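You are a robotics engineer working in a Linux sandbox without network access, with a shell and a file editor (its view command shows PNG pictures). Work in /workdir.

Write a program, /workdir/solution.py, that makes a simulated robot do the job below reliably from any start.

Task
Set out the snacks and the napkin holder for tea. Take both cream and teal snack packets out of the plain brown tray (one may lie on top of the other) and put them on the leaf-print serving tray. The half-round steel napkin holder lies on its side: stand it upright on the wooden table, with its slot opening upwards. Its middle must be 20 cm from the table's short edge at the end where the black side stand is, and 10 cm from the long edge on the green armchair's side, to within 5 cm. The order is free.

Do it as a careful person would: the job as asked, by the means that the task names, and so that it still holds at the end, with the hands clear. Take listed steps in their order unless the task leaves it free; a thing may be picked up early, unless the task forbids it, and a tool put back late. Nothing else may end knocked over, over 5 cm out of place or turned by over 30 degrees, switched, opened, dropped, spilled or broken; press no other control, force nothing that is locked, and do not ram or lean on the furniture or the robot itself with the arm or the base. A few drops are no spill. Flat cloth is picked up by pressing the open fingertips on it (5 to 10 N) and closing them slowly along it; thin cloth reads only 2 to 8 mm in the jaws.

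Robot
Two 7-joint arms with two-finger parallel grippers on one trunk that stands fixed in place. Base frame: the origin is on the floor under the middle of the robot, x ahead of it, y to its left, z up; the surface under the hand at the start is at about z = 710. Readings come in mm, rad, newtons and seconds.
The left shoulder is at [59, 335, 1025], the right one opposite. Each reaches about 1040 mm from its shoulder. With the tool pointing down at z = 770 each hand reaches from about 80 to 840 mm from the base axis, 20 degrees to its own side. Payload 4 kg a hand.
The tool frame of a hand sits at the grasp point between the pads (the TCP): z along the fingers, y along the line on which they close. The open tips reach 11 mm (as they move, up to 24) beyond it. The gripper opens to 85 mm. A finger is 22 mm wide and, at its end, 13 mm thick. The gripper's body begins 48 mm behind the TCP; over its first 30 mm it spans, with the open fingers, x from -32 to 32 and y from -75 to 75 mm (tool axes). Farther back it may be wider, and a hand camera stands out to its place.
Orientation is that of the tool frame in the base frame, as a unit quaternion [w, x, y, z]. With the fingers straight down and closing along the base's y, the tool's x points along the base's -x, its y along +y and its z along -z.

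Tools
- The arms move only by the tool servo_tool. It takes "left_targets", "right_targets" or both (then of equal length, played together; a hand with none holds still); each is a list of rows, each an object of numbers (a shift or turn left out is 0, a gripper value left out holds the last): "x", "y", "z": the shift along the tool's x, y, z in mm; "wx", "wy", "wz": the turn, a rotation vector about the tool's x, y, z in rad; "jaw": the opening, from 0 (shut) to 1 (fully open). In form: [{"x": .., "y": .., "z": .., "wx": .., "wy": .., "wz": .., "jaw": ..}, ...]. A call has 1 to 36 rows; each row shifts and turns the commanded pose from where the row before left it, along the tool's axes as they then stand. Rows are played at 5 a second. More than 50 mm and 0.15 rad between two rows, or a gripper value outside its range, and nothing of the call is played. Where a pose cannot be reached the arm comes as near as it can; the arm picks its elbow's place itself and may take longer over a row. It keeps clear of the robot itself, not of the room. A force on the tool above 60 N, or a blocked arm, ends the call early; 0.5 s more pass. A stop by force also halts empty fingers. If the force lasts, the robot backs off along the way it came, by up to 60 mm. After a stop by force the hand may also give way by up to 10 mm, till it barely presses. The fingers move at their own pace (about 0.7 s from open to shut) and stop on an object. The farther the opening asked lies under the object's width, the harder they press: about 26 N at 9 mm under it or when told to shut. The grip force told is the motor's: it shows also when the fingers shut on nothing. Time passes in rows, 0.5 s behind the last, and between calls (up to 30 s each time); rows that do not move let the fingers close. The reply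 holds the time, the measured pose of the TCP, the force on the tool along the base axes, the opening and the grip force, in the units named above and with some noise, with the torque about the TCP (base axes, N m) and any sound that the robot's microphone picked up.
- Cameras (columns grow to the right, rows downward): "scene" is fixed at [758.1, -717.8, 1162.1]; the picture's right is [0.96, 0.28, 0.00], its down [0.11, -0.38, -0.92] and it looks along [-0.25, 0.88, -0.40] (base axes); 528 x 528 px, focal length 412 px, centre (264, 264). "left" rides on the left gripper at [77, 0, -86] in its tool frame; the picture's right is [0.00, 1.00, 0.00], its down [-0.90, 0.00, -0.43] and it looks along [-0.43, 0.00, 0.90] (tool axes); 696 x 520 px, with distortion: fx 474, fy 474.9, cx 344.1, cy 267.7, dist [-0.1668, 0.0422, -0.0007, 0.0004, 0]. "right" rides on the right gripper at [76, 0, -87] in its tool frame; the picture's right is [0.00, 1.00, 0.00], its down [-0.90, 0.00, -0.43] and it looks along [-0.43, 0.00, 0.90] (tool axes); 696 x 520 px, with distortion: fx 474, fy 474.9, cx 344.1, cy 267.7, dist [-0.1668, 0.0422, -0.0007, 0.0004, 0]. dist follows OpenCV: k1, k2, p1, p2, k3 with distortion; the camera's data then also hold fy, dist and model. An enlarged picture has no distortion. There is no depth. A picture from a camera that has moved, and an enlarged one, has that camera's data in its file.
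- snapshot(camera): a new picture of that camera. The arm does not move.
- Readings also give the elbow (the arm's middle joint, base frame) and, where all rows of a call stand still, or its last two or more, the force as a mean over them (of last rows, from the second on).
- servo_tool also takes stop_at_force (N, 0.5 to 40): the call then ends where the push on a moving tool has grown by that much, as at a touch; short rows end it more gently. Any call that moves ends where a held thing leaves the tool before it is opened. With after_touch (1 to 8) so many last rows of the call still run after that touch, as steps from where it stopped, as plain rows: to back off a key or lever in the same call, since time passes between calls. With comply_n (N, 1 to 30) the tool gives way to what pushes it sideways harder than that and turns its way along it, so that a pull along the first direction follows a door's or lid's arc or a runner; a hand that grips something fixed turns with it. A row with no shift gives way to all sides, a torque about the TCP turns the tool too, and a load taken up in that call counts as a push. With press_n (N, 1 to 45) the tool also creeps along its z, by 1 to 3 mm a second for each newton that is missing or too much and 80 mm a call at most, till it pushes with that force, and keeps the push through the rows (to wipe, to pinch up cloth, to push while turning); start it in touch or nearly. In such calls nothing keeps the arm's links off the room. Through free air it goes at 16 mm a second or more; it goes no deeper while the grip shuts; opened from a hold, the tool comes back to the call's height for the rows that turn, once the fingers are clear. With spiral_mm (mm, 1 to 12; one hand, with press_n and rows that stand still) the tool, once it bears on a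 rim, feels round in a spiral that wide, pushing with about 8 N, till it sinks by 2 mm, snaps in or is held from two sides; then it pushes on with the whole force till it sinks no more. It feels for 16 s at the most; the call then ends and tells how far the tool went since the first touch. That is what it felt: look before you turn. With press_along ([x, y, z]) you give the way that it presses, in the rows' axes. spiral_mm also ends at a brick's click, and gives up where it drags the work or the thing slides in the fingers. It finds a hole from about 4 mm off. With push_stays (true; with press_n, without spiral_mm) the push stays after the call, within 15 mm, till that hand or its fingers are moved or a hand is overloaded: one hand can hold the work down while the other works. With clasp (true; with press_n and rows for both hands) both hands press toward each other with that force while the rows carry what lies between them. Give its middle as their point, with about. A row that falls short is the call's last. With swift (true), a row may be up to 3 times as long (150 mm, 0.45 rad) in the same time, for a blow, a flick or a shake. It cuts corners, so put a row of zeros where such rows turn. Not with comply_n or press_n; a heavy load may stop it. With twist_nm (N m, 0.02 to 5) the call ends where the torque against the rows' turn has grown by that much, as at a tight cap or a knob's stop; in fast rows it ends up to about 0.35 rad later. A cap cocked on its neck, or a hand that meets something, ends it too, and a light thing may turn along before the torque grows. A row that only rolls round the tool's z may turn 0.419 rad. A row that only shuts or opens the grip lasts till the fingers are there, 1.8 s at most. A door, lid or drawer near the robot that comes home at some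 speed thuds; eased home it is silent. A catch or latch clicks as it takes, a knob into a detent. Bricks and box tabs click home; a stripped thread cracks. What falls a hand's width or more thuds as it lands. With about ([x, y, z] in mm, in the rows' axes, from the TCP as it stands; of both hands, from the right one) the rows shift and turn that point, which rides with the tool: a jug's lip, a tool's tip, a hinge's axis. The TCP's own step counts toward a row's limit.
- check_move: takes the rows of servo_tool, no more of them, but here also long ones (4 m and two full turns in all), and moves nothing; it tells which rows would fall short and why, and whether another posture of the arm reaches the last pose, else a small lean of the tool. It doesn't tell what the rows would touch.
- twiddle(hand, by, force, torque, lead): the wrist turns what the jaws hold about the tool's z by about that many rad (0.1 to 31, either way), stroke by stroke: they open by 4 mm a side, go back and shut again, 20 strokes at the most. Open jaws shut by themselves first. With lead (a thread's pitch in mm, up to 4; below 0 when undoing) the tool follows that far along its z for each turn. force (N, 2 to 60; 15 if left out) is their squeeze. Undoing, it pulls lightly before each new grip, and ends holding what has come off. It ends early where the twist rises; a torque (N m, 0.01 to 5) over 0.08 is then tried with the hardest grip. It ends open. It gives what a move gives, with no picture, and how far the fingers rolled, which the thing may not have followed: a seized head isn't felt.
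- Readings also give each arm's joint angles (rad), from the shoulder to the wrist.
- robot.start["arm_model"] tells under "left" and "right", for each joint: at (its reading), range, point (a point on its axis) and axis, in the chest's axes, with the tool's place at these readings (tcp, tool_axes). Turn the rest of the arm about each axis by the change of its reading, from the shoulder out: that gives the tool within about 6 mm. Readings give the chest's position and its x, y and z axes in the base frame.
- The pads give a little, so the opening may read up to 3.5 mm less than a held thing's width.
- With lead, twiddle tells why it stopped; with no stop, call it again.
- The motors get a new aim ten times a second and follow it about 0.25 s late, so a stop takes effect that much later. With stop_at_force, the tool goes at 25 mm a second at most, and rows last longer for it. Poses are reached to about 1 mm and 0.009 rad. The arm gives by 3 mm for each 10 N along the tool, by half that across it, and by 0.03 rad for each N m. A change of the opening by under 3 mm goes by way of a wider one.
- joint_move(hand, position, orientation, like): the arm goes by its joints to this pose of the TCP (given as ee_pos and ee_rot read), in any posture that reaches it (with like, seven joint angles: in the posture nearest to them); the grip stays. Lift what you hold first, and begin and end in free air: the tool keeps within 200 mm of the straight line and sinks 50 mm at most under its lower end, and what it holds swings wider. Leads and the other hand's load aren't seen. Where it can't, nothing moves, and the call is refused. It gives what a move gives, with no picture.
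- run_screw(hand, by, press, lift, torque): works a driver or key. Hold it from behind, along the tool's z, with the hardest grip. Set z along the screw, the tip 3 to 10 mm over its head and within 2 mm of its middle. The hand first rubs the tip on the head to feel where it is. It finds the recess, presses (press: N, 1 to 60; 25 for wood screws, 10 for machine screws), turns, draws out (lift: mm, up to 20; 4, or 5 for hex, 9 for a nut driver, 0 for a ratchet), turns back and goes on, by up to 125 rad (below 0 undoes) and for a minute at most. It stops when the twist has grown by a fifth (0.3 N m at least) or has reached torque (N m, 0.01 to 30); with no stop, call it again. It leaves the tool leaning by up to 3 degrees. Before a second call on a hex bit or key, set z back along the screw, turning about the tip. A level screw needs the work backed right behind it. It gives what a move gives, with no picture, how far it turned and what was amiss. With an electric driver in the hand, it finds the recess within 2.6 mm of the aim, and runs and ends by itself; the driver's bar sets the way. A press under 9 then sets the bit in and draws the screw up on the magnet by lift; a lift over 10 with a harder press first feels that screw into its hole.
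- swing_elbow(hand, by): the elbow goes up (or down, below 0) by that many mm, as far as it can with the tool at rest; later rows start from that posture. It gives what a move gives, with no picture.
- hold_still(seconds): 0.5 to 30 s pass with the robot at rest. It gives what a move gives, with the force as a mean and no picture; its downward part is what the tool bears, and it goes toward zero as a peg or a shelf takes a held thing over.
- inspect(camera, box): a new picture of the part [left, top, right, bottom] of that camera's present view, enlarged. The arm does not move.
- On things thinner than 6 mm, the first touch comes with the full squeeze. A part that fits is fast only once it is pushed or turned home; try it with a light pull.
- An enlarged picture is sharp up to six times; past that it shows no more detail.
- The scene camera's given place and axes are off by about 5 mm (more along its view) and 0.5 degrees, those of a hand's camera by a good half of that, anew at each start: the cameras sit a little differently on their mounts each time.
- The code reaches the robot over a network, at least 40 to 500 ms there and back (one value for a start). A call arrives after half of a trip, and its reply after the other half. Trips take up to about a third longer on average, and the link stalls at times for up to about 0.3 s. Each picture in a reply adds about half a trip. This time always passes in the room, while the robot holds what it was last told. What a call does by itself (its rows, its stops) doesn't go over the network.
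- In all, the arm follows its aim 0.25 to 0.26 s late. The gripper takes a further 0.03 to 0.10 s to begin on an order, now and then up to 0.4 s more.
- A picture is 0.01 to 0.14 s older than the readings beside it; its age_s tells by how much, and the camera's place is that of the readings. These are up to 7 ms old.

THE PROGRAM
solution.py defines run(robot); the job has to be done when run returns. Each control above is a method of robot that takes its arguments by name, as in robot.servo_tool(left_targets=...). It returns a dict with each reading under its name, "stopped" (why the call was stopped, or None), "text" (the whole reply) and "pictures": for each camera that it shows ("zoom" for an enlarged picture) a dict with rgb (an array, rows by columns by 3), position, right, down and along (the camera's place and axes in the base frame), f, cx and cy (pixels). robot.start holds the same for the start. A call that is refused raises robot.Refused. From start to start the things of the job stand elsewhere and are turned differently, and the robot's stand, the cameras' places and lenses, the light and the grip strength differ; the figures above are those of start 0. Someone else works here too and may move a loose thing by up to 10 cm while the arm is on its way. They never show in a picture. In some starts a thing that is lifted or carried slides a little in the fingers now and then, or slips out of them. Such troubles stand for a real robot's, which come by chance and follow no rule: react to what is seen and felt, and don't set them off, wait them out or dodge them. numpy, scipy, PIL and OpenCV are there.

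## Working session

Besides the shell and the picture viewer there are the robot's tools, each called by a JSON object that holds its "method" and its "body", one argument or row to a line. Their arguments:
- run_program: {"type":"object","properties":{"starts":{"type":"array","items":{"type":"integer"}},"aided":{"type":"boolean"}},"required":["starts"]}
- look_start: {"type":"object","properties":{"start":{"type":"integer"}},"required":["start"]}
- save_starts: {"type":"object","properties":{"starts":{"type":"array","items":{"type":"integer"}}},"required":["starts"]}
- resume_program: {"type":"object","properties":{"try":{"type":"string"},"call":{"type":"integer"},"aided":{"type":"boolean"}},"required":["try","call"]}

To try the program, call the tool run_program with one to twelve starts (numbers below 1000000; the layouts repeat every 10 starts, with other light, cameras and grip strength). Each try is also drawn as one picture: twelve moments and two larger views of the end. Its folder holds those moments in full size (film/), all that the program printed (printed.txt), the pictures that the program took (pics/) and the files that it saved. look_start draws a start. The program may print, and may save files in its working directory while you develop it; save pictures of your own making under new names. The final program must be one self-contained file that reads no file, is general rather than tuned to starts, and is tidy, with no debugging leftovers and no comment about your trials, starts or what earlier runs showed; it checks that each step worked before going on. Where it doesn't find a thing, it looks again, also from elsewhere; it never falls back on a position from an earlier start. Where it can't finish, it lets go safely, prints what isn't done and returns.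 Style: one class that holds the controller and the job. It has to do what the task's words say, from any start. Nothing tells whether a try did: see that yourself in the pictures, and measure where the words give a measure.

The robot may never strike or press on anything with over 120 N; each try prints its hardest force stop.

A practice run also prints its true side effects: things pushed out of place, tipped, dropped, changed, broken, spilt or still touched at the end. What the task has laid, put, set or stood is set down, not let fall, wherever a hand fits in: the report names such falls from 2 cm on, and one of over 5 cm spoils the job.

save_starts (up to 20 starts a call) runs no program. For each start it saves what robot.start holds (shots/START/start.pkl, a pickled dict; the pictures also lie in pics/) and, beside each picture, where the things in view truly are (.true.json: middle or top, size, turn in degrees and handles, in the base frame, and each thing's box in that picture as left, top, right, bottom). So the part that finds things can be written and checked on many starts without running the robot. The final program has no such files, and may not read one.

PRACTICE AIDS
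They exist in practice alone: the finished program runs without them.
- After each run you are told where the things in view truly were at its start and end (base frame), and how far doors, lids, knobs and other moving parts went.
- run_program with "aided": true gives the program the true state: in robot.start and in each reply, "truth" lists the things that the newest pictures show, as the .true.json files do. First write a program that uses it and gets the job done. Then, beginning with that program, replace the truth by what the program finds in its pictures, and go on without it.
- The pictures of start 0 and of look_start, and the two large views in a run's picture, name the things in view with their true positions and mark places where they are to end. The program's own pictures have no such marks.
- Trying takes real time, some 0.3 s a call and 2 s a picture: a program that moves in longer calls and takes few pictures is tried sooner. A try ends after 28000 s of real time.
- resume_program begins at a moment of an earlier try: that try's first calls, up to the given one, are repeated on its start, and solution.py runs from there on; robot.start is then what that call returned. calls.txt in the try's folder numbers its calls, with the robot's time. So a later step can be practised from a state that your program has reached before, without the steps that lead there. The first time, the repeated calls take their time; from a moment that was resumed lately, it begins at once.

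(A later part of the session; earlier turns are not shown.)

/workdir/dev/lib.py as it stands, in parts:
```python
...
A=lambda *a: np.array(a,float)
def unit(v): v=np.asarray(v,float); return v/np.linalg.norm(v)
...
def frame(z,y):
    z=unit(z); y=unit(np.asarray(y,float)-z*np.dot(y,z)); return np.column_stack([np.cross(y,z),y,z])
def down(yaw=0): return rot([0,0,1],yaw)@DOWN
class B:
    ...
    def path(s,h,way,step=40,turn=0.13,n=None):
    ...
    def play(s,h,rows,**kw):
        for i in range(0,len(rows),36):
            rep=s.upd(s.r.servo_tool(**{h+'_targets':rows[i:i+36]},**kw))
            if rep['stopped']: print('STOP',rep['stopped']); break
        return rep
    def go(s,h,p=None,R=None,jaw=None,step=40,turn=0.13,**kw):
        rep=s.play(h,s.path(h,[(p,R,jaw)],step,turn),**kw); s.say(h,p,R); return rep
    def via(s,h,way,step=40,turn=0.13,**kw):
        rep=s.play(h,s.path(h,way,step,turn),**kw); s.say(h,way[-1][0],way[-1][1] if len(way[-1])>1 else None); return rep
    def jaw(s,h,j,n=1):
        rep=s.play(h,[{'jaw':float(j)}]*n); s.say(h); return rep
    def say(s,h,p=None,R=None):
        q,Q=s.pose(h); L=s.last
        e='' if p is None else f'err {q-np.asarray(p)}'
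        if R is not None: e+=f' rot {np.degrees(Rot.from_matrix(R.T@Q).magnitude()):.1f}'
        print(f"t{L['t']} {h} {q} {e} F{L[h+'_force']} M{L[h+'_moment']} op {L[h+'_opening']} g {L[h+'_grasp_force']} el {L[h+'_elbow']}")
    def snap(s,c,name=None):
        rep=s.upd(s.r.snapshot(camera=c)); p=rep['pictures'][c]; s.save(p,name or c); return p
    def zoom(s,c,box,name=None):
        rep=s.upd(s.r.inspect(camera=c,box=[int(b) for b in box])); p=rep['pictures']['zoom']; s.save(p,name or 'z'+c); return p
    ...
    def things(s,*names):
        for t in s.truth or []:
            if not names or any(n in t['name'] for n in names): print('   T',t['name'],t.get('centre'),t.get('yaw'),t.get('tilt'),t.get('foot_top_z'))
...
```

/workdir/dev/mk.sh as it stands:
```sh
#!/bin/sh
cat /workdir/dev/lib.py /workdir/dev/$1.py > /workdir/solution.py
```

{"method": "run_program", "body": {
  "starts": [0],
  "aided": true
}}

```text
start 0: the program ran to its end; ended at 10 s after 11 calls; force stops 0; side effects: none; picture: runs/002_start0/film.png
truly, at the start (base frame, mm): snack packet middle [661.0, 178.0, 742.0], turned 89.0 degrees; serving tray top [436.0, -147.0, 713.0], turned -179.0 degrees; snack packet middle [661.0, 177.0, 723.0], turned 90.0 degrees; napkin holder middle [621.0, 304.0, 725.0], turned 39.0 degrees; leaf-print serving tray middle [436.0, -147.0, 718.0], turned -179.0 degrees; brown tray middle [722.0, 230.0, 731.0], turned -90.0 degrees; tea cup middle [776.0, 232.0, 743.0], turned 10.0 degrees; tea cup middle [824.0, 205.0, 743.0], turned 80.0 degrees; tea cup middle [820.0, 277.0, 743.0], turned -92.0 degrees
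truly, at the end (base frame, mm): snack packet middle [661.0, 178.0, 742.0], turned 89.0 degrees; serving tray top [436.0, -147.0, 713.0], turned -179.0 degrees; snack packet middle [661.0, 177.0, 723.0], turned 90.0 degrees; napkin holder middle [621.0, 304.0, 725.0], turned 39.0 degrees; leaf-print serving tray middle [436.0, -147.0, 718.0], turned -179.0 degrees; brown tray middle [722.0, 230.0, 731.0], turned -90.0 degrees; tea cup middle [776.0, 232.0, 743.0], turned 10.0 degrees; tea cup middle [824.0, 205.0, 743.0], turned 80.0 degrees; tea cup middle [820.0, 277.0, 743.0], turned -92.0 degrees
t1.8 left [591.9 239.5 909.4] err [-0.1 -0.5 -1.3] rot 0.1 F[0.4, 0.2, 0.0] M[-0.01, 0.02, -0.01] op 85.3 g 0.1 el [348.8, 407.8, 1326.1]
t: 1.8
left_ee_pos: [591.9, 239.5, 909.4]
left_ee_rot: [-0.001, 0.0, 1.0, 0.0]
left_force: [0.4, 0.2, 0.0]
left_moment: [-0.01, 0.02, -0.01]
left_opening: 85.3
left_grasp_force: 0.1
left_joint angles: [-0.237, 0.794, -0.778, 1.349, 0.56, 1.223, 2.564]
left_elbow: [348.8, 407.8, 1326.1]
right_ee_pos: [516.9, -167.8, 1024.3]
right_ee_rot: [0.0, 0.0, 1.0, 0.0]
right_force: [0.2, 0.3, -0.7]
right_moment: [0.0, 0.05, 0.02]
right_opening: 85.2
right_grasp_force: 0.1
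right_joint angles: [-0.12, 0.557, -0.794, 1.344, 0.393, 1.401, 2.478]
right_elbow: [271.7, -363.0, 1382.6]
left joints allow a turn about the tool's z of: [0.698, -6.283]
chest position: [0.1, -0.1, 1024.8]
chest axes: [[1.0, 0.0, 0.0], [0.0, 1.0, 0.0], [0.0, 0.0, 1.0]]
dict_keys(['stopped', 'text', 't', 'left_ee_pos', 'left_ee_rot', 'left_force', 'left_moment', 'left_opening', 'left_grasp_force', 'left_joint angles', 'left_elbow', 'right_ee_pos', 'right_ee_rot', 'right_force', 'right_moment', 'right_opening', 'right_grasp_force', 'right_joint angles', 'right_elbow', "left joints allow a turn about the tool's z of", 'chest position', 'chest axes', 'truth', 'pictures']) []
t4.0 left [641.1 300.6 896.3] err [0.2 0.6 1.8] rot 0.3 F[0.5, 0.4, 0.0] M[0.0, 0.01, -0.02] op 85.3 g 0.1 el [462.0, 334.8, 1162.0]
t6.6 left [ 497.7  231.1 1000.3] err [-2.3  1.1  0.3] rot 0.2 F[-0.1, -0.2, 0.9] M[0.01, 0.01, 0.04] op 85.3 g 0.0 el [230.6, 373.3, 1404.6]
[[-0.  -1.   0. ]
 [-0.6  0.   0.8]
 [-0.8  0.  -0.6]]
t9.9 right [603.9 -85.6 900.7] err [-36.1 -35.6  50.7] rot 30.3 F[-0.3, -0.3, 0.2] M[-0.01, 0.02, 0.01] op 85.2 g 0.1 el [434.0, -519.5, 984.9]
   T snack packet [661.0, 178.0, 742.0] 89.0 0 [733.0, 752.0]
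   T serving tray None -179.0 None None
   T snack packet [661.0, 177.0, 723.0] 90.0 0 [714.0, 733.0]
   T napkin holder [621.0, 304.0, 725.0] 39.0 90 [714.0, 737.0]
   T leaf-print serving tray [436.0, -147.0, 718.0] -179.0 0 [710.0, 727.0]
   T brown tray [722.0, 230.0, 731.0] -90.0 0 [710.0, 752.0]
   T tea cup [776.0, 232.0, 743.0] 10.0 0 [714.0, 772.0]
   T tea cup [824.0, 205.0, 743.0] 80.0 0 [714.0, 772.0]
   T tea cup [820.0, 277.0, 743.0] -92.0 0 [714.0, 772.0]
```

```bash
cd /workdir; ls -R runs/002_start0 | head -60; cat runs/002_start0/calls.txt; cat > dev/m.py <<'E'
import sys,cv2,numpy as np
# m.py out cols height files...
out,cols,H=sys.argv[1],int(sys.argv[2]),int(sys.argv[3]); ims=[]
for f in sys.argv[4:]:
    im=cv2.imread(f); im=cv2.resize(im,(int(im.shape[1]*H/im.shape[0]),H),interpolation=cv2.INTER_AREA)
    im=(255*(im/255.)**0.75).astype(np.uint8)
    cv2.putText(im,f.split('/')[-1][:-4],(4,14),0,0.5,(0,255,255),1); ims.append(im)
rows=[np.hstack(ims[i:i+cols]) for i in range(0,len(ims),cols)]
W=max(r.shape[1] for r in rows)
cv2.imwrite(out,np.vstack([np.pad(r,((0,0),(0,W-r.shape[1]),(0,0))) for r in rows]))
E
python3 dev/m.py dev/v.png 3 520 runs/002_start0/x*.png
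```

```text
runs/002_start0:
calls.txt
film
film.png
pics
printed.txt
solution.py
x01_zscene.pkl
x01_zscene.png
x02_left.pkl
x02_left.png
x03_left.pkl
x03_left.png
x04_zleft.pkl
x04_zleft.png
x05_zscene.pkl
x05_zscene.png
x06_right.pkl
x06_right.png
x07_zright.pkl
x07_zright.png

runs/002_start0/film:
00_0s.png
01_0s.png
02_0s.png
03_7s.png
04_7s.png
05_7s.png
06_7s.png
07_7s.png
08_7s.png
09_10s.png
10_10s.png
11_10s.png

runs/002_start0/pics:
000_left.json
000_left.png
000_right.json
000_right.png
000_scene.json
000_scene.png
001_zoom.json
001_zoom.png
003_left.json
003_left.png
005_left.json
005_left.png
006_zoom.json
006_zoom.png
009_zoom.json
009_zoom.png
011_right.json
011_right.png
012_zoom.json
012_zoom.png
1 0.1 s inspect
2 1.8 s servo_tool
3 1.9 s snapshot
4 4.0 s servo_tool
5 4.1 s snapshot
6 4.3 s inspect
7 6.6 s servo_tool
8 6.7 s inspect
9 9.9 s servo_tool
10 10.0 s snapshot
11 10.2 s inspect
```

View /workdir/dev/v.png

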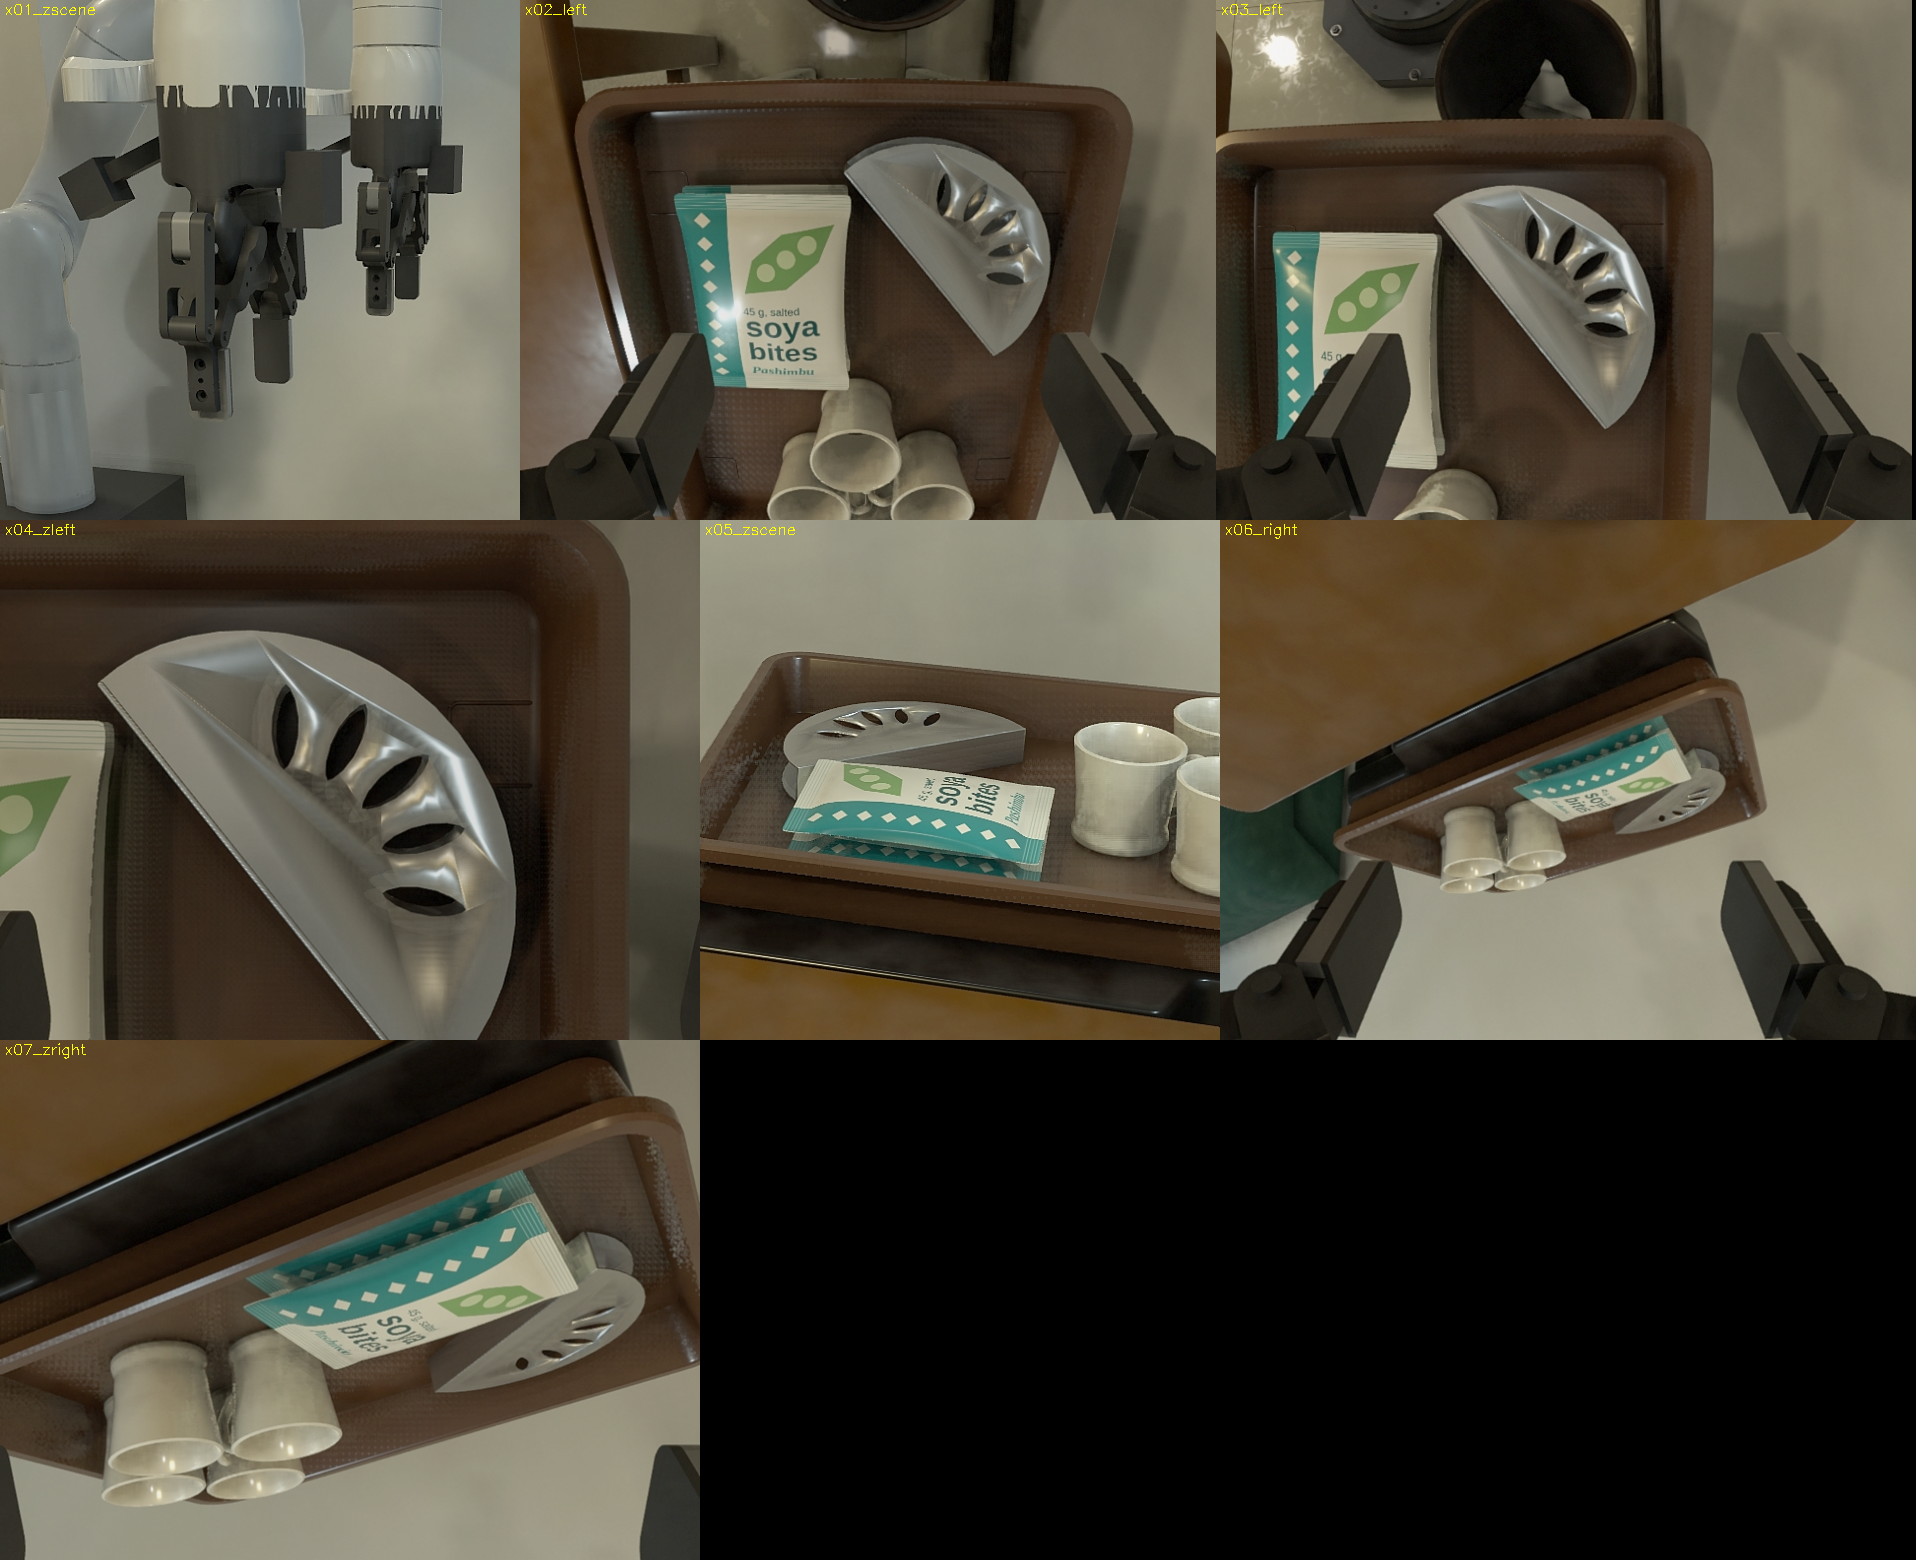

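```bash
cd /workdir; cat > dev/e2.py <<'E'
def run(robot):
    b=B(robot); h='left'
    R=down(0)
    b.go(h,[690,130,830],R,jaw=0)
    b.go(h,[690,125,800],R,jaw=0)
    def probe(x,y,z0,z1,fs=(2,)):
        print('probe',x,y)
        b.go(h,[x,y,z0],R)
        for f in fs:
            b.go(h,[x,y,z1],R,step=2,stop_at_force=f)
            b.play(h,[{}]*2); b.say(h)
        b.zoom('scene',[280,225,400,315]); b.things('snack','napkin')
        b.go(h,[x,y,z0],R)
    probe(780,150,800,720,(2,10))
    probe(661,178,790,740,(2,5,10))
    probe(661,222,790,745,(3,))
    probe(600,178,790,745,(3,))
    b.go(h,[661,178,800],R,jaw=1)
    b.go(h,[661,178,735],R,step=2,stop_at_force=6)
    b.zoom('scene',[280,225,400,315]); b.things('snack','napkin')
    b.play(h,[{'jaw':float(j)} for j in np.linspace(0.95,0,20)],press_n=8); b.say(h)
    b.zoom('scene',[280,225,400,315]); b.things('snack','napkin')
    b.go(h,[661,178,830],R,step=10)
    b.zoom('scene',[280,205,400,295]); b.things('snack','napkin')
    b.snap('left')
E
dev/mk.sh e2
```

```text
(no output)
```

{"method": "run_program", "body": {
  "starts": [0],
  "aided": true
}}

```text
start 0: the program ran to its end; ended at 71 s after 37 calls; force stops 0; side effects: snack packet tipped; snack packet is still touched; snack packet is still touched; picture: runs/003_start0/film.png
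truly, at the start (base frame, mm): snack packet middle [661.0, 178.0, 742.0], turned 89.0 degrees; serving tray top [436.0, -147.0, 713.0], turned -179.0 degrees; snack packet middle [661.0, 177.0, 723.0], turned 90.0 degrees; napkin holder middle [621.0, 304.0, 725.0], turned 39.0 degrees; leaf-print serving tray middle [436.0, -147.0, 718.0], turned -179.0 degrees; brown tray middle [722.0, 230.0, 731.0], turned -90.0 degrees; tea cup middle [776.0, 232.0, 743.0], turned 10.0 degrees; tea cup middle [824.0, 205.0, 743.0], turned 80.0 degrees; tea cup middle [820.0, 277.0, 743.0], turned -92.0 degrees
truly, at the end (base frame, mm): snack packet middle [617.0, 182.0, 795.0]; serving tray top [436.0, -147.0, 713.0], turned -179.0 degrees; snack packet middle [658.0, 183.0, 786.0]; napkin holder middle [618.0, 307.0, 725.0], turned 34.0 degrees; brown tray middle [722.0, 230.0, 731.0], turned -90.0 degrees; tea cup middle [776.0, 232.0, 743.0], turned 10.0 degrees; tea cup middle [824.0, 205.0, 743.0], turned 80.0 degrees; tea cup middle [820.0, 277.0, 743.0], turned -92.0 degrees; tea cup middle [866.0, 251.0, 743.0], turned 87.0 degrees; leaf-print serving tray middle [436.0, -147.0, 718.0], turned -179.0 degrees
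 el [402.6, 257.2, 1257.5]
probe 661 222
t34.0 left [660.8 222.2 791.1] err [-0.2  0.2  1.1] rot 0.2 F[0.3, 0.7, -0.3] M[0.05, -0.04, 0.02] op 0.3 g 20.8 el [401.5, 290.8, 1263.9]
t39.4 left [661.3 222.4 745.2] err [0.3 0.4 0.2] rot 0.1 F[-0.2, 0.0, 1.3] M[-0.01, 0.01, 0.0] op 0.3 g 16.1 el [418.3, 299.6, 1240.9]
t40.4 left [661.4 222.4 745.4]  F[0.0, -0.4, 0.3] M[0.03, 0.0, 0.01] op 0.3 g 16.0 el [419.7, 298.0, 1241.7]
   T snack packet [619.0, 184.0, 729.0] None None None
   T snack packet [660.0, 177.0, 720.0] None None None
   T napkin holder [618.0, 307.0, 725.0] 34.0 90 [714.0, 737.0]
t41.6 left [660.2 223.4 791.1] err [-0.8  1.4  1.1] rot 0.2 F[0.0, 0.7, -1.3] M[-0.01, 0.01, 0.0] op 0.3 g 20.7 el [402.6, 302.4, 1262.8]
probe 600 178
t42.6 left [600.3 178.7 789.6] err [ 0.3  0.7 -0.4] rot 0.4 F[-0.8, 0.6, -0.1] M[-0.04, 0.0, 0.02] op 0.3 g 20.9 el [376.7, 279.2, 1294.8]
t47.8 left [601.2 176.4 746.7] err [ 1.2 -1.6  1.7] rot 0.5 F[0.3, -0.5, 2.8] M[0.01, -0.02, 0.01] op 0.3 g 16.1 el [394.7, 268.7, 1272.2]
t48.8 left [601.1 176.5 746.7]  F[0.0, 0.0, 1.7] M[0.0, -0.01, -0.01] op 0.3 g 16.2 el [394.7, 268.7, 1272.2]
   T snack packet [619.0, 185.0, 725.0] None None None
   T snack packet [661.0, 177.0, 719.0] None None None
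   T napkin holder [618.0, 307.0, 725.0] 34.0 90 [714.0, 737.0]
t50.0 left [600.  178.7 787.3] err [ 0.   0.7 -2.7] rot 0.4 F[-0.4, 0.7, -0.6] M[-0.01, 0.0, -0.04] op 0.3 g 20.9 el [377.0, 276.1, 1297.0]
t51.0 left [659.6 177.8 800.9] err [-1.4 -0.2  0.9] rot 0.5 F[0.9, 0.2, -0.1] M[0.01, 0.02, 0.02] op 85.0 g 0.2 el [404.8, 275.3, 1262.1]
t58.2 left [662.6 177.  735.2] err [ 1.6 -1.   0.2] rot 0.4 F[0.3, -0.2, 0.4] M[0.01, -0.02, -0.01] op 85.0 g 0.2 el [420.9, 268.8, 1226.3]
   T snack packet [618.0, 185.0, 725.0] None None None
   T snack packet [660.0, 177.0, 719.0] None None None
   T napkin holder [618.0, 307.0, 725.0] 34.0 90 [714.0, 737.0]
t68.2 left [664.4 176.8 742.9]  F[-0.4, -0.6, 7.0] M[0.03, -0.01, 0.0] op 6.3 g 5.5 el [422.8, 273.0, 1233.6]
   T snack packet [622.0, 185.0, 727.0] None None None
   T snack packet [662.0, 182.0, 720.0] None None None
   T napkin holder [618.0, 307.0, 725.0] 34.0 90 [714.0, 737.0]
t70.7 left [660.3 178.  824.4] err [-0.7  0.  -5.6] rot 0.5 F[0.4, -1.2, -0.6] M[0.0, -0.02, 0.01] op 5.6 g 3.9 el [397.9, 280.9, 1268.4]
   T snack packet [617.0, 183.0, 795.0] None None None
   T snack packet [658.0, 183.0, 786.0] None None None
   T napkin holder [618.0, 307.0, 725.0] 34.0 90 [714.0, 737.0]
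```

```bash
cd /workdir; head -42 runs/003_start0/printed.txt | cut -c1-150; python3 dev/m.py dev/v.png 3 400 runs/003_start0/x*.png
```

```text
t2.0 left [691.  129.  829.7] err [ 1.  -1.  -0.3] rot 0.4 F[-0.2, -0.1, 0.5] M[0.01, 0.05, 0.01] op 0.3 g 21.2 el [439.8, 301.0, 1205.0]
t3.0 left [690.4 125.7 800.5] err [0.4 0.7 0.5] rot 0.3 F[0.2, -0.2, 0.2] M[0.01, -0.01, 0.0] op 0.3 g 21.3 el [442.5, 304.6, 1199.0]
probe 780 150
t4.7 left [769.6 149.4 798.6] err [-10.4  -0.6  -1.4] rot 0.6 F[-0.2, 0.0, 0.2] M[0.0, 0.0, 0.0] op 0.3 g 20.3 el [466.3, 235.5, 1076.0]
t11.6 left [775.1 149.2 749.6] err [-4.9 -0.8 29.6] rot 0.7 F[0.2, -0.3, 0.4] M[0.01, 0.03, 0.01] op 0.3 g 21.6 el [466.9, 232.3, 1055.6]
t12.6 left [775.2 149.2 750. ]  F[0.0, 0.7, 0.4] M[0.0, -0.02, 0.03] op 0.3 g 21.0 el [466.9, 232.3, 1055.6]
t15.7 left [776.5 149.7 737.9] err [-3.5 -0.3 17.9] rot 0.8 F[-2.0, 0.5, 6.2] M[0.04, 0.1, 0.04] op 0.3 g 16.4 el [467.8, 235.4, 1043.5]
t16.7 left [776.6 149.8 737.9]  F[-1.2, -0.4, 5.6] M[-0.01, 0.1, 0.03] op 0.3 g 16.1 el [470.0, 232.5, 1043.2]
   T snack packet [661.0, 178.0, 742.0] 89.0 0 [733.0, 752.0]
   T snack packet [661.0, 177.0, 723.0] 90.0 0 [714.0, 733.0]
   T napkin holder [622.0, 304.0, 725.0] 39.0 90 [714.0, 737.0]
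t18.4 left [776.1 150.8 753. ] err [ -3.9   0.8 -47. ] rot 0.8 F[-0.2, -0.5, -0.2] M[0.0, 0.01, 0.01] op 0.3 g 21.0 el [466.8, 235.1, 1051.2]
probe 661 178
t20.6 left [660.6 178.3 790.9] err [-0.4  0.3  0.9] rot 0.4 F[-0.2, 0.3, 0.4] M[-0.01, 0.04, 0.0] op 0.3 g 21.3 el [400.0, 251.1, 1260.9]
STOP stopped in row 18 (left hand): the force on the tool changed by as much as was asked; the commanded pose now lies on the row's line, as far along
t24.7 left [660.6 177.9 759.7] err [-0.4 -0.1 19.7] rot 0.5 F[-0.6, 1.0, 1.9] M[0.0, -0.01, -0.01] op 0.3 g 16.4 el [409.0, 248.2, 1245.0]
t25.7 left [660.6 177.9 759.8]  F[-0.7, 0.8, 1.3] M[0.0, 0.04, 0.03] op 0.3 g 15.7 el [407.7, 250.9, 1243.3]
STOP stopped in row 10 (left hand): the force on the tool changed by as much as was asked; the commanded pose now lies on the row's line, as far along
t28.5 left [660.3 177.8 745. ] err [-0.7 -0.2  5. ] rot 0.3 F[0.7, 0.3, 2.9] M[0.0, 0.0, 0.02] op 0.3 g 16.1 el [414.7, 254.7, 1234.0]
t29.5 left [660.4 177.9 745. ]  F[-0.2, -0.3, 3.1] M[0.0, 0.0, 0.01] op 0.3 g 16.0 el [414.7, 254.7, 1234.0]
t30.8 left [661.8 177.8 743. ] err [ 0.8 -0.2  3. ] rot 0.2 F[-1.0, 0.6, 4.8] M[0.02, -0.03, -0.02] op 0.3 g 16.2 el [415.1, 250.3, 1234.1]
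t31.8 left [661.8 177.5 742.7]  F[-1.2, 0.9, 7.9] M[-0.03, 0.01, 0.02] op 0.3 g 16.5 el [413.8, 249.5, 1235.2]
   T snack packet [621.0, 183.0, 731.0] None None None
   T snack packet [661.0, 177.0, 721.0] None None None
   T napkin holder [618.0, 307.0, 725.0] 34.0 90 [714.0, 737.0]
t32.9 left [659.8 177.9 785.4] err [-1.2 -0.1 -4.6] rot 0.2 F[-0.3, -0.1, 0.1] M[-0.01, 0.03, -0.01] op 0.3 g 21.1 el [402.6, 257.2, 1257.5]
probe 661 222
t34.0 left [660.8 222.2 791.1] err [-0.2  0.2  1.1] rot 0.2 F[0.3, 0.7, -0.3] M[0.05, -0.04, 0.02] op 0.3 g 20.8 el [401.5, 290.8, 1263.9]
t39.4 left [661.3 222.4 745.2] err [0.3 0.4 0.2] rot 0.1 F[-0.2, 0.0, 1.3] M[-0.01, 0.01, 0.0] op 0.3 g 16.1 el [418.3, 299.6, 1240.9]
t40.4 left [661.4 222.4 745.4]  F[0.0, -0.4, 0.3] M[0.03, 0.0, 0.01] op 0.3 g 16.0 el [419.7, 298.0, 1241.7]
   T snack packet [619.0, 184.0, 729.0] None None None
   T snack packet [660.0, 177.0, 720.0] None None None
   T napkin holder [618.0, 307.0, 725.0] 34.0 90 [714.0, 737.0]
t41.6 left [660.2 223.4 791.1] err [-0.8  1.4  1.1] rot 0.2 F[0.0, 0.7, -1.3] M[-0.01, 0.01, 0.0] op 0.3 g 20.7 el [402.6, 302.4, 1262.8]
probe 600 178
t42.6 left [600.3 178.7 789.6] err [ 0.3  0.7 -0.4] rot 0.4 F[-0.8, 0.6, -0.1] M[-0.04, 0.0, 0.02] op 0.3 g 20.9 el [376.7, 279.2, 1294.8]
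t47.8 left [601.2 176.4 746.7] err [ 1.2 -1.6  1.7] rot 0.5 F[0.3, -0.5, 2.8] M[0.01, -0.02, 0.01] op 0.3 g 16.1 el [394.7, 268.7, 1272.2]
t48.8 left [601.1 176.5 746.7]  F[0.0, 0.0, 1.7] M[0.0, -0.01, -0.01] op 0.3 g 16.2 el [394.7, 268.7, 1272.2]
   T snack packet [619.0, 185.0, 725.0] None None None
   T snack packet [661.0, 177.0, 719.0] None None None
   T napkin holder [618.0, 307.0, 725.0] 34.0 90 [714.0, 737.0]
t50.0 left [600.  178.7 787.3] err [ 0.   0.7 -2.7] rot 0.4 F[-0.4, 0.7, -0.6] M[-0.01, 0.0, -0.04] op 0.3 g 20.9 el [377.0, 276.1, 1297.0]
```

View /workdir/dev/v.png

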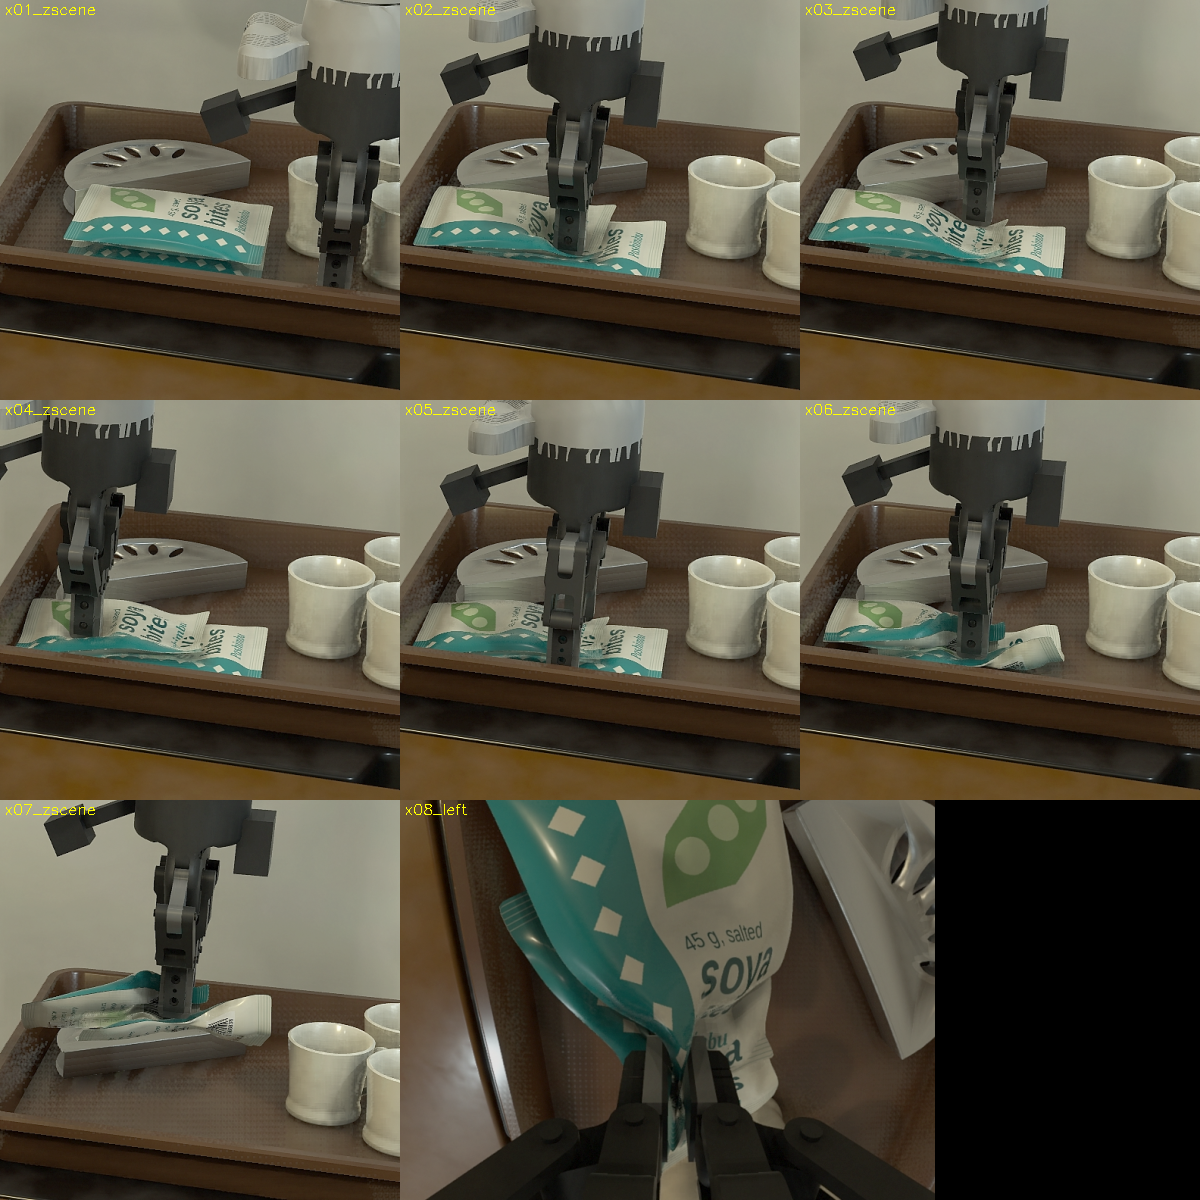

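```bash
cd /workdir; cat >> dev/lib.py <<'E'
def tip(op):
    a0=np.radians(-5.9); return 24-57.15*(np.cos(a0)-np.sqrt(1-(np.sin(a0)+op/114.3)**2))
def proj(p,P):
    d=np.asarray(P,float)-p['position']; return A(p['cx']+p['f']*(d@p['right'])/(d@p['along']),p['cy']+p['f']*(d@p['down'])/(d@p['along']))
def zoomat(b,P,r=55,name=None):
    u,v=proj(b.r.start['pictures']['scene'],P); u=np.clip(u,r,527-r); v=np.clip(v,r,527-r)
    return b.zoom('scene',[u-r,v-r*.75,u+r,v+r*.75],name)
E
cat > dev/e3.py <<'E'
def run(robot):
    import os; print(os.getcwd(), os.listdir('.'))
    b=B(robot); h='left'
    R=down(0)
    b.go('right',[450,-500,1000],R)
    for k,(zt,end,dst) in enumerate(((737,45,[496,-147]),(717,45,[376,-147]))):
        x,y=661,178
        b.go(h,[x,y,800],R,jaw=1)
        b.go(h,[x,y,zt+tip(85)],R,step=5)
        zoomat(b,[x,y,750]); b.things('snack')
        b.via(h,[([x,y,zt+tip(o)],R,o/85) for o in np.linspace(81,end,10)])
        zoomat(b,[x,y,750]); b.things('snack')
        b.go(h,[x,y,820],R,step=10)
        zoomat(b,[x,y,770]); b.things('snack')
        b.snap(h)
        R2=down(-90)
        b.go(h,[*dst,820],R2)
        b.go(h,[*dst,716+tip(end)],R2,step=8)
        zoomat(b,[*dst,730],70); b.things('snack')
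        b.via(h,[([*dst,718+tip(end)],R2,o/85) for o in np.linspace(end,85,5)])
        b.go(h,[*dst,830],R2,step=20)
        zoomat(b,[*dst,730],70); b.things('snack')
E
dev/mk.sh e3
```

```text
(no output)
```

{"method": "run_program", "body": {
  "starts": [0],
  "aided": true
}}

```text
start 0: the program ran to its end; ended at 51 s after 29 calls; force stops 0; side effects: none; picture: runs/004_start0/film.png
truly, at the start (base frame, mm): snack packet middle [661.0, 178.0, 742.0], turned 89.0 degrees; serving tray top [436.0, -147.0, 713.0], turned -179.0 degrees; snack packet middle [661.0, 177.0, 723.0], turned 90.0 degrees; napkin holder middle [621.0, 304.0, 725.0], turned 39.0 degrees; leaf-print serving tray middle [436.0, -147.0, 718.0], turned -179.0 degrees; brown tray middle [722.0, 230.0, 731.0], turned -90.0 degrees; tea cup middle [776.0, 232.0, 743.0], turned 10.0 degrees; tea cup middle [824.0, 205.0, 743.0], turned 80.0 degrees; tea cup middle [820.0, 277.0, 743.0], turned -92.0 degrees
truly, at the end (base frame, mm): snack packet middle [649.0, 179.0, 738.0]; serving tray top [436.0, -147.0, 713.0], turned -179.0 degrees; snack packet middle [649.0, 186.0, 723.0]; napkin holder middle [621.0, 304.0, 725.0], turned 39.0 degrees; leaf-print serving tray middle [436.0, -147.0, 718.0], turned -179.0 degrees; placemat middle [707.0, -525.0, 710.0]
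, 0.0, 0.0] M[-0.22, 0.1, -0.09] op 45.4 g 0.4 el [461.2, 217.2, 1078.6]
t18.0 left [528.3 -88.  816.5] err [32.3 59.  78.7] rot 17.2 F[1.0, 0.9, -1.0] M[-0.24, 0.14, -0.13] op 45.4 g 0.7 el [464.8, 213.5, 1056.4]
   T snack packet [525.0, -86.0, 799.0] None None None
   T snack packet [662.0, 180.0, 722.0] None None None
t19.1 left [524.4 -93.2 808.5] err [28.4 53.8 68.7] rot 15.9 F[-0.3, 0.4, -1.2] M[-0.22, 0.11, -0.1] op 45.4 g 0.7 el [463.4, 208.0, 1040.5]
t19.9 left [523.1 -93.3 807.7] err [ 27.1  53.7 -22.3] rot 15.7 F[0.3, -0.1, -1.2] M[-0.2, 0.11, -0.12] op 45.4 g 1.2 el [463.3, 210.2, 1053.4]
   T snack packet [520.0, -91.0, 790.0] None None None
   T snack packet [662.0, 180.0, 722.0] None None None
t22.6 left [659.6 176.7 800.9] err [-1.4 -1.3  0.9] rot 0.5 F[0.0, -0.9, 0.6] M[-0.17, 0.06, 0.05] op 85.3 g 0.0 el [472.7, 422.0, 1046.7]
t26.2 left [663.2 179.8 730.1] err [2.2 1.8 2.1] rot 0.5 F[-0.4, -1.4, 4.6] M[-0.31, -0.09, -0.08] op 85.3 g 0.1 el [468.7, 425.6, 1003.1]
   T snack packet [663.0, 156.0, 736.0] None None None
   T snack packet [662.0, 180.0, 720.0] None None None
t39.0 left [661.7 178.9 739.7] err [0.7 0.9 0.9] rot 0.8 F[-0.8, 1.9, 7.1] M[-0.16, 0.18, 0.09] op 46.0 g 2.1 el [471.8, 424.4, 1014.8]
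   T snack packet [664.0, 170.0, 739.0] None None None
   T snack packet [660.0, 186.0, 721.0] None None None
STOP stopped in row 8 (left hand): the held thing left the tool; the commanded pose is now the measured one
t41.3 left [660.3 176.2 789.2] err [ -0.7  -1.8 -30.8] rot 0.5 F[0.0, 0.3, 0.9] M[0.01, 0.05, -0.03] op 45.3 g 0.0 el [474.3, 416.1, 1044.2]
   T snack packet [649.0, 177.0, 738.0] None None None
   T snack packet [649.0, 185.0, 723.0] None None None
t44.9 left [ 376.7 -147.1  819.6] err [ 0.7 -0.1 -0.4] rot 0.4 F[-0.7, -0.6, -0.1] M[-0.01, -0.01, -0.01] op 45.3 g 0.0 el [438.5, 154.2, 1078.9]
t47.7 left [ 374.1 -147.4  736.5] err [-1.9 -0.4 -1.3] rot 0.2 F[-0.8, 0.2, 0.5] M[0.0, 0.01, 0.0] op 45.3 g 0.0 el [447.2, 160.7, 1025.9]
   T snack packet [649.0, 179.0, 738.0] None None None
   T snack packet [649.0, 186.0, 723.0] None None None
t49.7 left [ 376.8 -146.6  739.5] err [ 0.8  0.4 -0.3] rot 0.4 F[-0.2, 0.5, 0.0] M[-0.03, 0.04, 0.0] op 85.2 g 0.0 el [445.7, 159.9, 1026.7]
t51.3 left [ 374.6 -146.4  830.8] err [-1.4  0.6  0.8] rot 0.2 F[0.2, -0.3, 0.3] M[0.06, -0.05, 0.03] op 85.2 g 0.1 el [440.8, 154.5, 1081.5]
   T snack packet [649.0, 179.0, 738.0] None None None
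   T snack packet [649.0, 186.0, 723.0] None None None
```

```bash
cd /workdir; d=$(ls -d runs/* | tail -1); head -20 $d/printed.txt | cut -c1-150; python3 dev/m.py dev/v.png 3 330 $d/x*.png
```

```text
/workdir/runs/004_start0 ['.link', 'solution.py', 'printed.txt', 'pics']
t2.5 right [ 450.8 -501.3 1000.3] err [ 0.8 -1.3  0.3] rot 0.3 F[0.2, 0.6, -0.7] M[-0.04, 0.05, 0.02] op 85.2 g 0.1 el [141.7, -553.0, 1369.6]
t4.5 left [662.5 176.8 799.8] err [ 1.5 -1.2 -0.2] rot 0.3 F[0.5, 0.1, -0.8] M[0.02, 0.04, -0.01] op 85.3 g 0.1 el [430.1, 350.1, 1226.7]
t7.3 left [660.2 178.5 749.2] err [-0.8  0.5  1.2] rot 0.4 F[0.0, -0.7, 0.6] M[0.14, 0.13, 0.04] op 86.4 g 0.1 el [440.3, 348.5, 1203.0]
   T snack packet [662.0, 180.0, 739.0] None None None
   T snack packet [662.0, 178.0, 722.0] None None None
t11.3 left [661.6 178.3 758.3] err [ 0.6  0.3 -0.5] rot 1.1 F[0.6, -0.4, 0.3] M[-0.1, -0.19, -0.25] op 45.1 g 1.8 el [437.4, 351.1, 1211.1]
   T snack packet [658.0, 175.0, 742.0] None None None
   T snack packet [662.0, 180.0, 722.0] None None None
t13.4 left [659.9 177.9 819.9] err [-1.1 -0.1 -0.1] rot 0.6 F[-0.3, -0.5, -0.7] M[-0.02, -0.1, -0.07] op 45.4 g 0.6 el [425.5, 346.9, 1235.3]
   T snack packet [657.0, 175.0, 802.0] None None None
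   T snack packet [662.0, 180.0, 722.0] None None None
t17.1 left [530.2 -85.2 818.5] err [34.2 61.8 -1.5] rot 17.6 F[0.4, 0.0, 0.0] M[-0.22, 0.1, -0.09] op 45.4 g 0.4 el [461.2, 217.2, 1078.6]
t18.0 left [528.3 -88.  816.5] err [32.3 59.  78.7] rot 17.2 F[1.0, 0.9, -1.0] M[-0.24, 0.14, -0.13] op 45.4 g 0.7 el [464.8, 213.5, 1056.4]
   T snack packet [525.0, -86.0, 799.0] None None None
   T snack packet [662.0, 180.0, 722.0] None None None
t19.1 left [524.4 -93.2 808.5] err [28.4 53.8 68.7] rot 15.9 F[-0.3, 0.4, -1.2] M[-0.22, 0.11, -0.1] op 45.4 g 0.7 el [463.4, 208.0, 1040.5]
t19.9 left [523.1 -93.3 807.7] err [ 27.1  53.7 -22.3] rot 15.7 F[0.3, -0.1, -1.2] M[-0.2, 0.11, -0.12] op 45.4 g 1.2 el [463.3, 210.2, 1053.4]
   T snack packet [520.0, -91.0, 790.0] None None None
   T snack packet [662.0, 180.0, 722.0] None None None
```

View /workdir/dev/v.png

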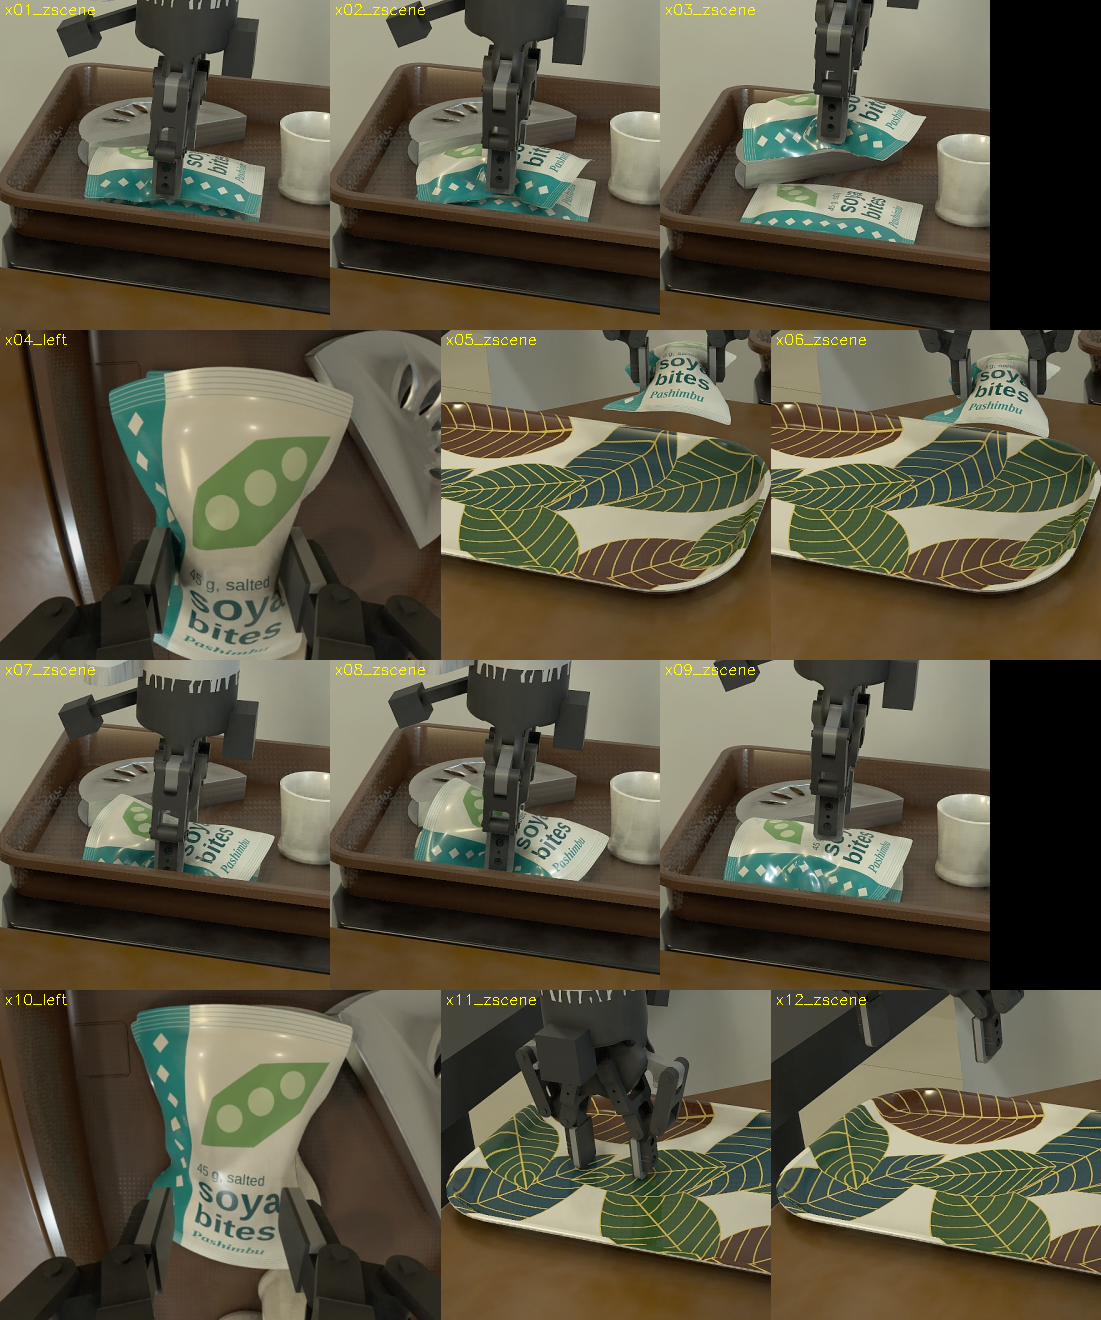

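```bash
cd /workdir; cat > dev/e4.py <<'E'
def run(robot):
    b=B(robot); h='left'
    for tgt,R in (([496,-147,820],down(-90)),([496,-147,820],down(90)),([315,-521,760],down(0))):
        rep=robot.check_move(left_targets=b.path(h,[(tgt,R)],n=1)); print({k:v for k,v in rep.items() if k!='truth'})
    c=A(621,304,725.5); R=down(39)
    b.go(h,[*c[:2],800],R,jaw=1)
    b.go(h,[*c[:2],770],R)
    b.snap(h)
    b.go(h,[*c[:2],716+tip(76)],R,step=5,stop_at_force=5)
    b.via(h,[(None,None,j) for j in (0.95,0.9,0.85,0.8,0.75,0.7,0.7)])
    b.snap(h); b.things('napkin')
    b.go(h,[*c[:2],830],R,step=15)
    b.play(h,[{}]*3); b.say(h)
    b.snap(h); b.things('napkin')
    # holder frame at handover: u,v,w
    s=np.radians(45)
    u=A(1,0,0); v=A(0,-np.cos(s),np.sin(s)); w=np.cross(u,v)
    if w[2]<0: w=-w
    C=A(640,-150,800)
    RL=frame(-w,v)
    print('RL',RL)
    ph=np.radians(45); zr=u*np.sin(ph)-v*np.cos(ph)
    RR=frame(zr,-w); print('RR',RR)
    G=C-48*u-3*v
    print(robot.check_move(right_targets=b.path('right',[(G-zr*90,RR)],n=1))['text'])
    b.go('right',[450,-350,950],down(90),jaw=0.6)
    b.go('right',G-zr*110,RR)
    b.go(h,[620,0,830],down(130))
    b.go(h,C+w*4,RL); print(b.last['left_joint angles'],b.last['right_joint angles'])
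    b.snap('right'); zoomat(b,C+[0,0,40],130); b.things('napkin')
    b.go('right',G,RR,step=10,stop_at_force=5)
    b.snap('right'); zoomat(b,C+[0,0,40],130)
    b.via('right',[(None,None,j) for j in (0.5,0.4,0.3,0.2,0.1,0.1)]); b.say(h)
    b.jaw(h,1)
    b.go(h,C+w*100,RL,step=20)
    b.snap('right'); zoomat(b,C+[0,0,40],130); b.things('napkin')
    b.go(h,[550,200,950],down(130))
    u=unit([821,185,0]); v=A(0,0,1); w=np.cross(v,u); zr=u*np.sin(ph)-v*np.cos(ph)
    RR=frame(zr,-w); G=A(880,-150,710+38)-48*u-3*v
    b.go('right',G+[0,0,25],RR)
    b.go('right',G-[0,0,10],RR,step=3,stop_at_force=4)
    b.snap('right'); b.things('napkin')
    b.via('right',[(None,None,j) for j in (0.25,0.3,0.4,0.5,0.6)])
    b.go('right',G-zr*120,RR,step=20)
    b.snap('right'); b.zoom('scene',[330,280,528,480]); b.things('napkin')
E
dev/mk.sh e4
```

```text
(no output)
```

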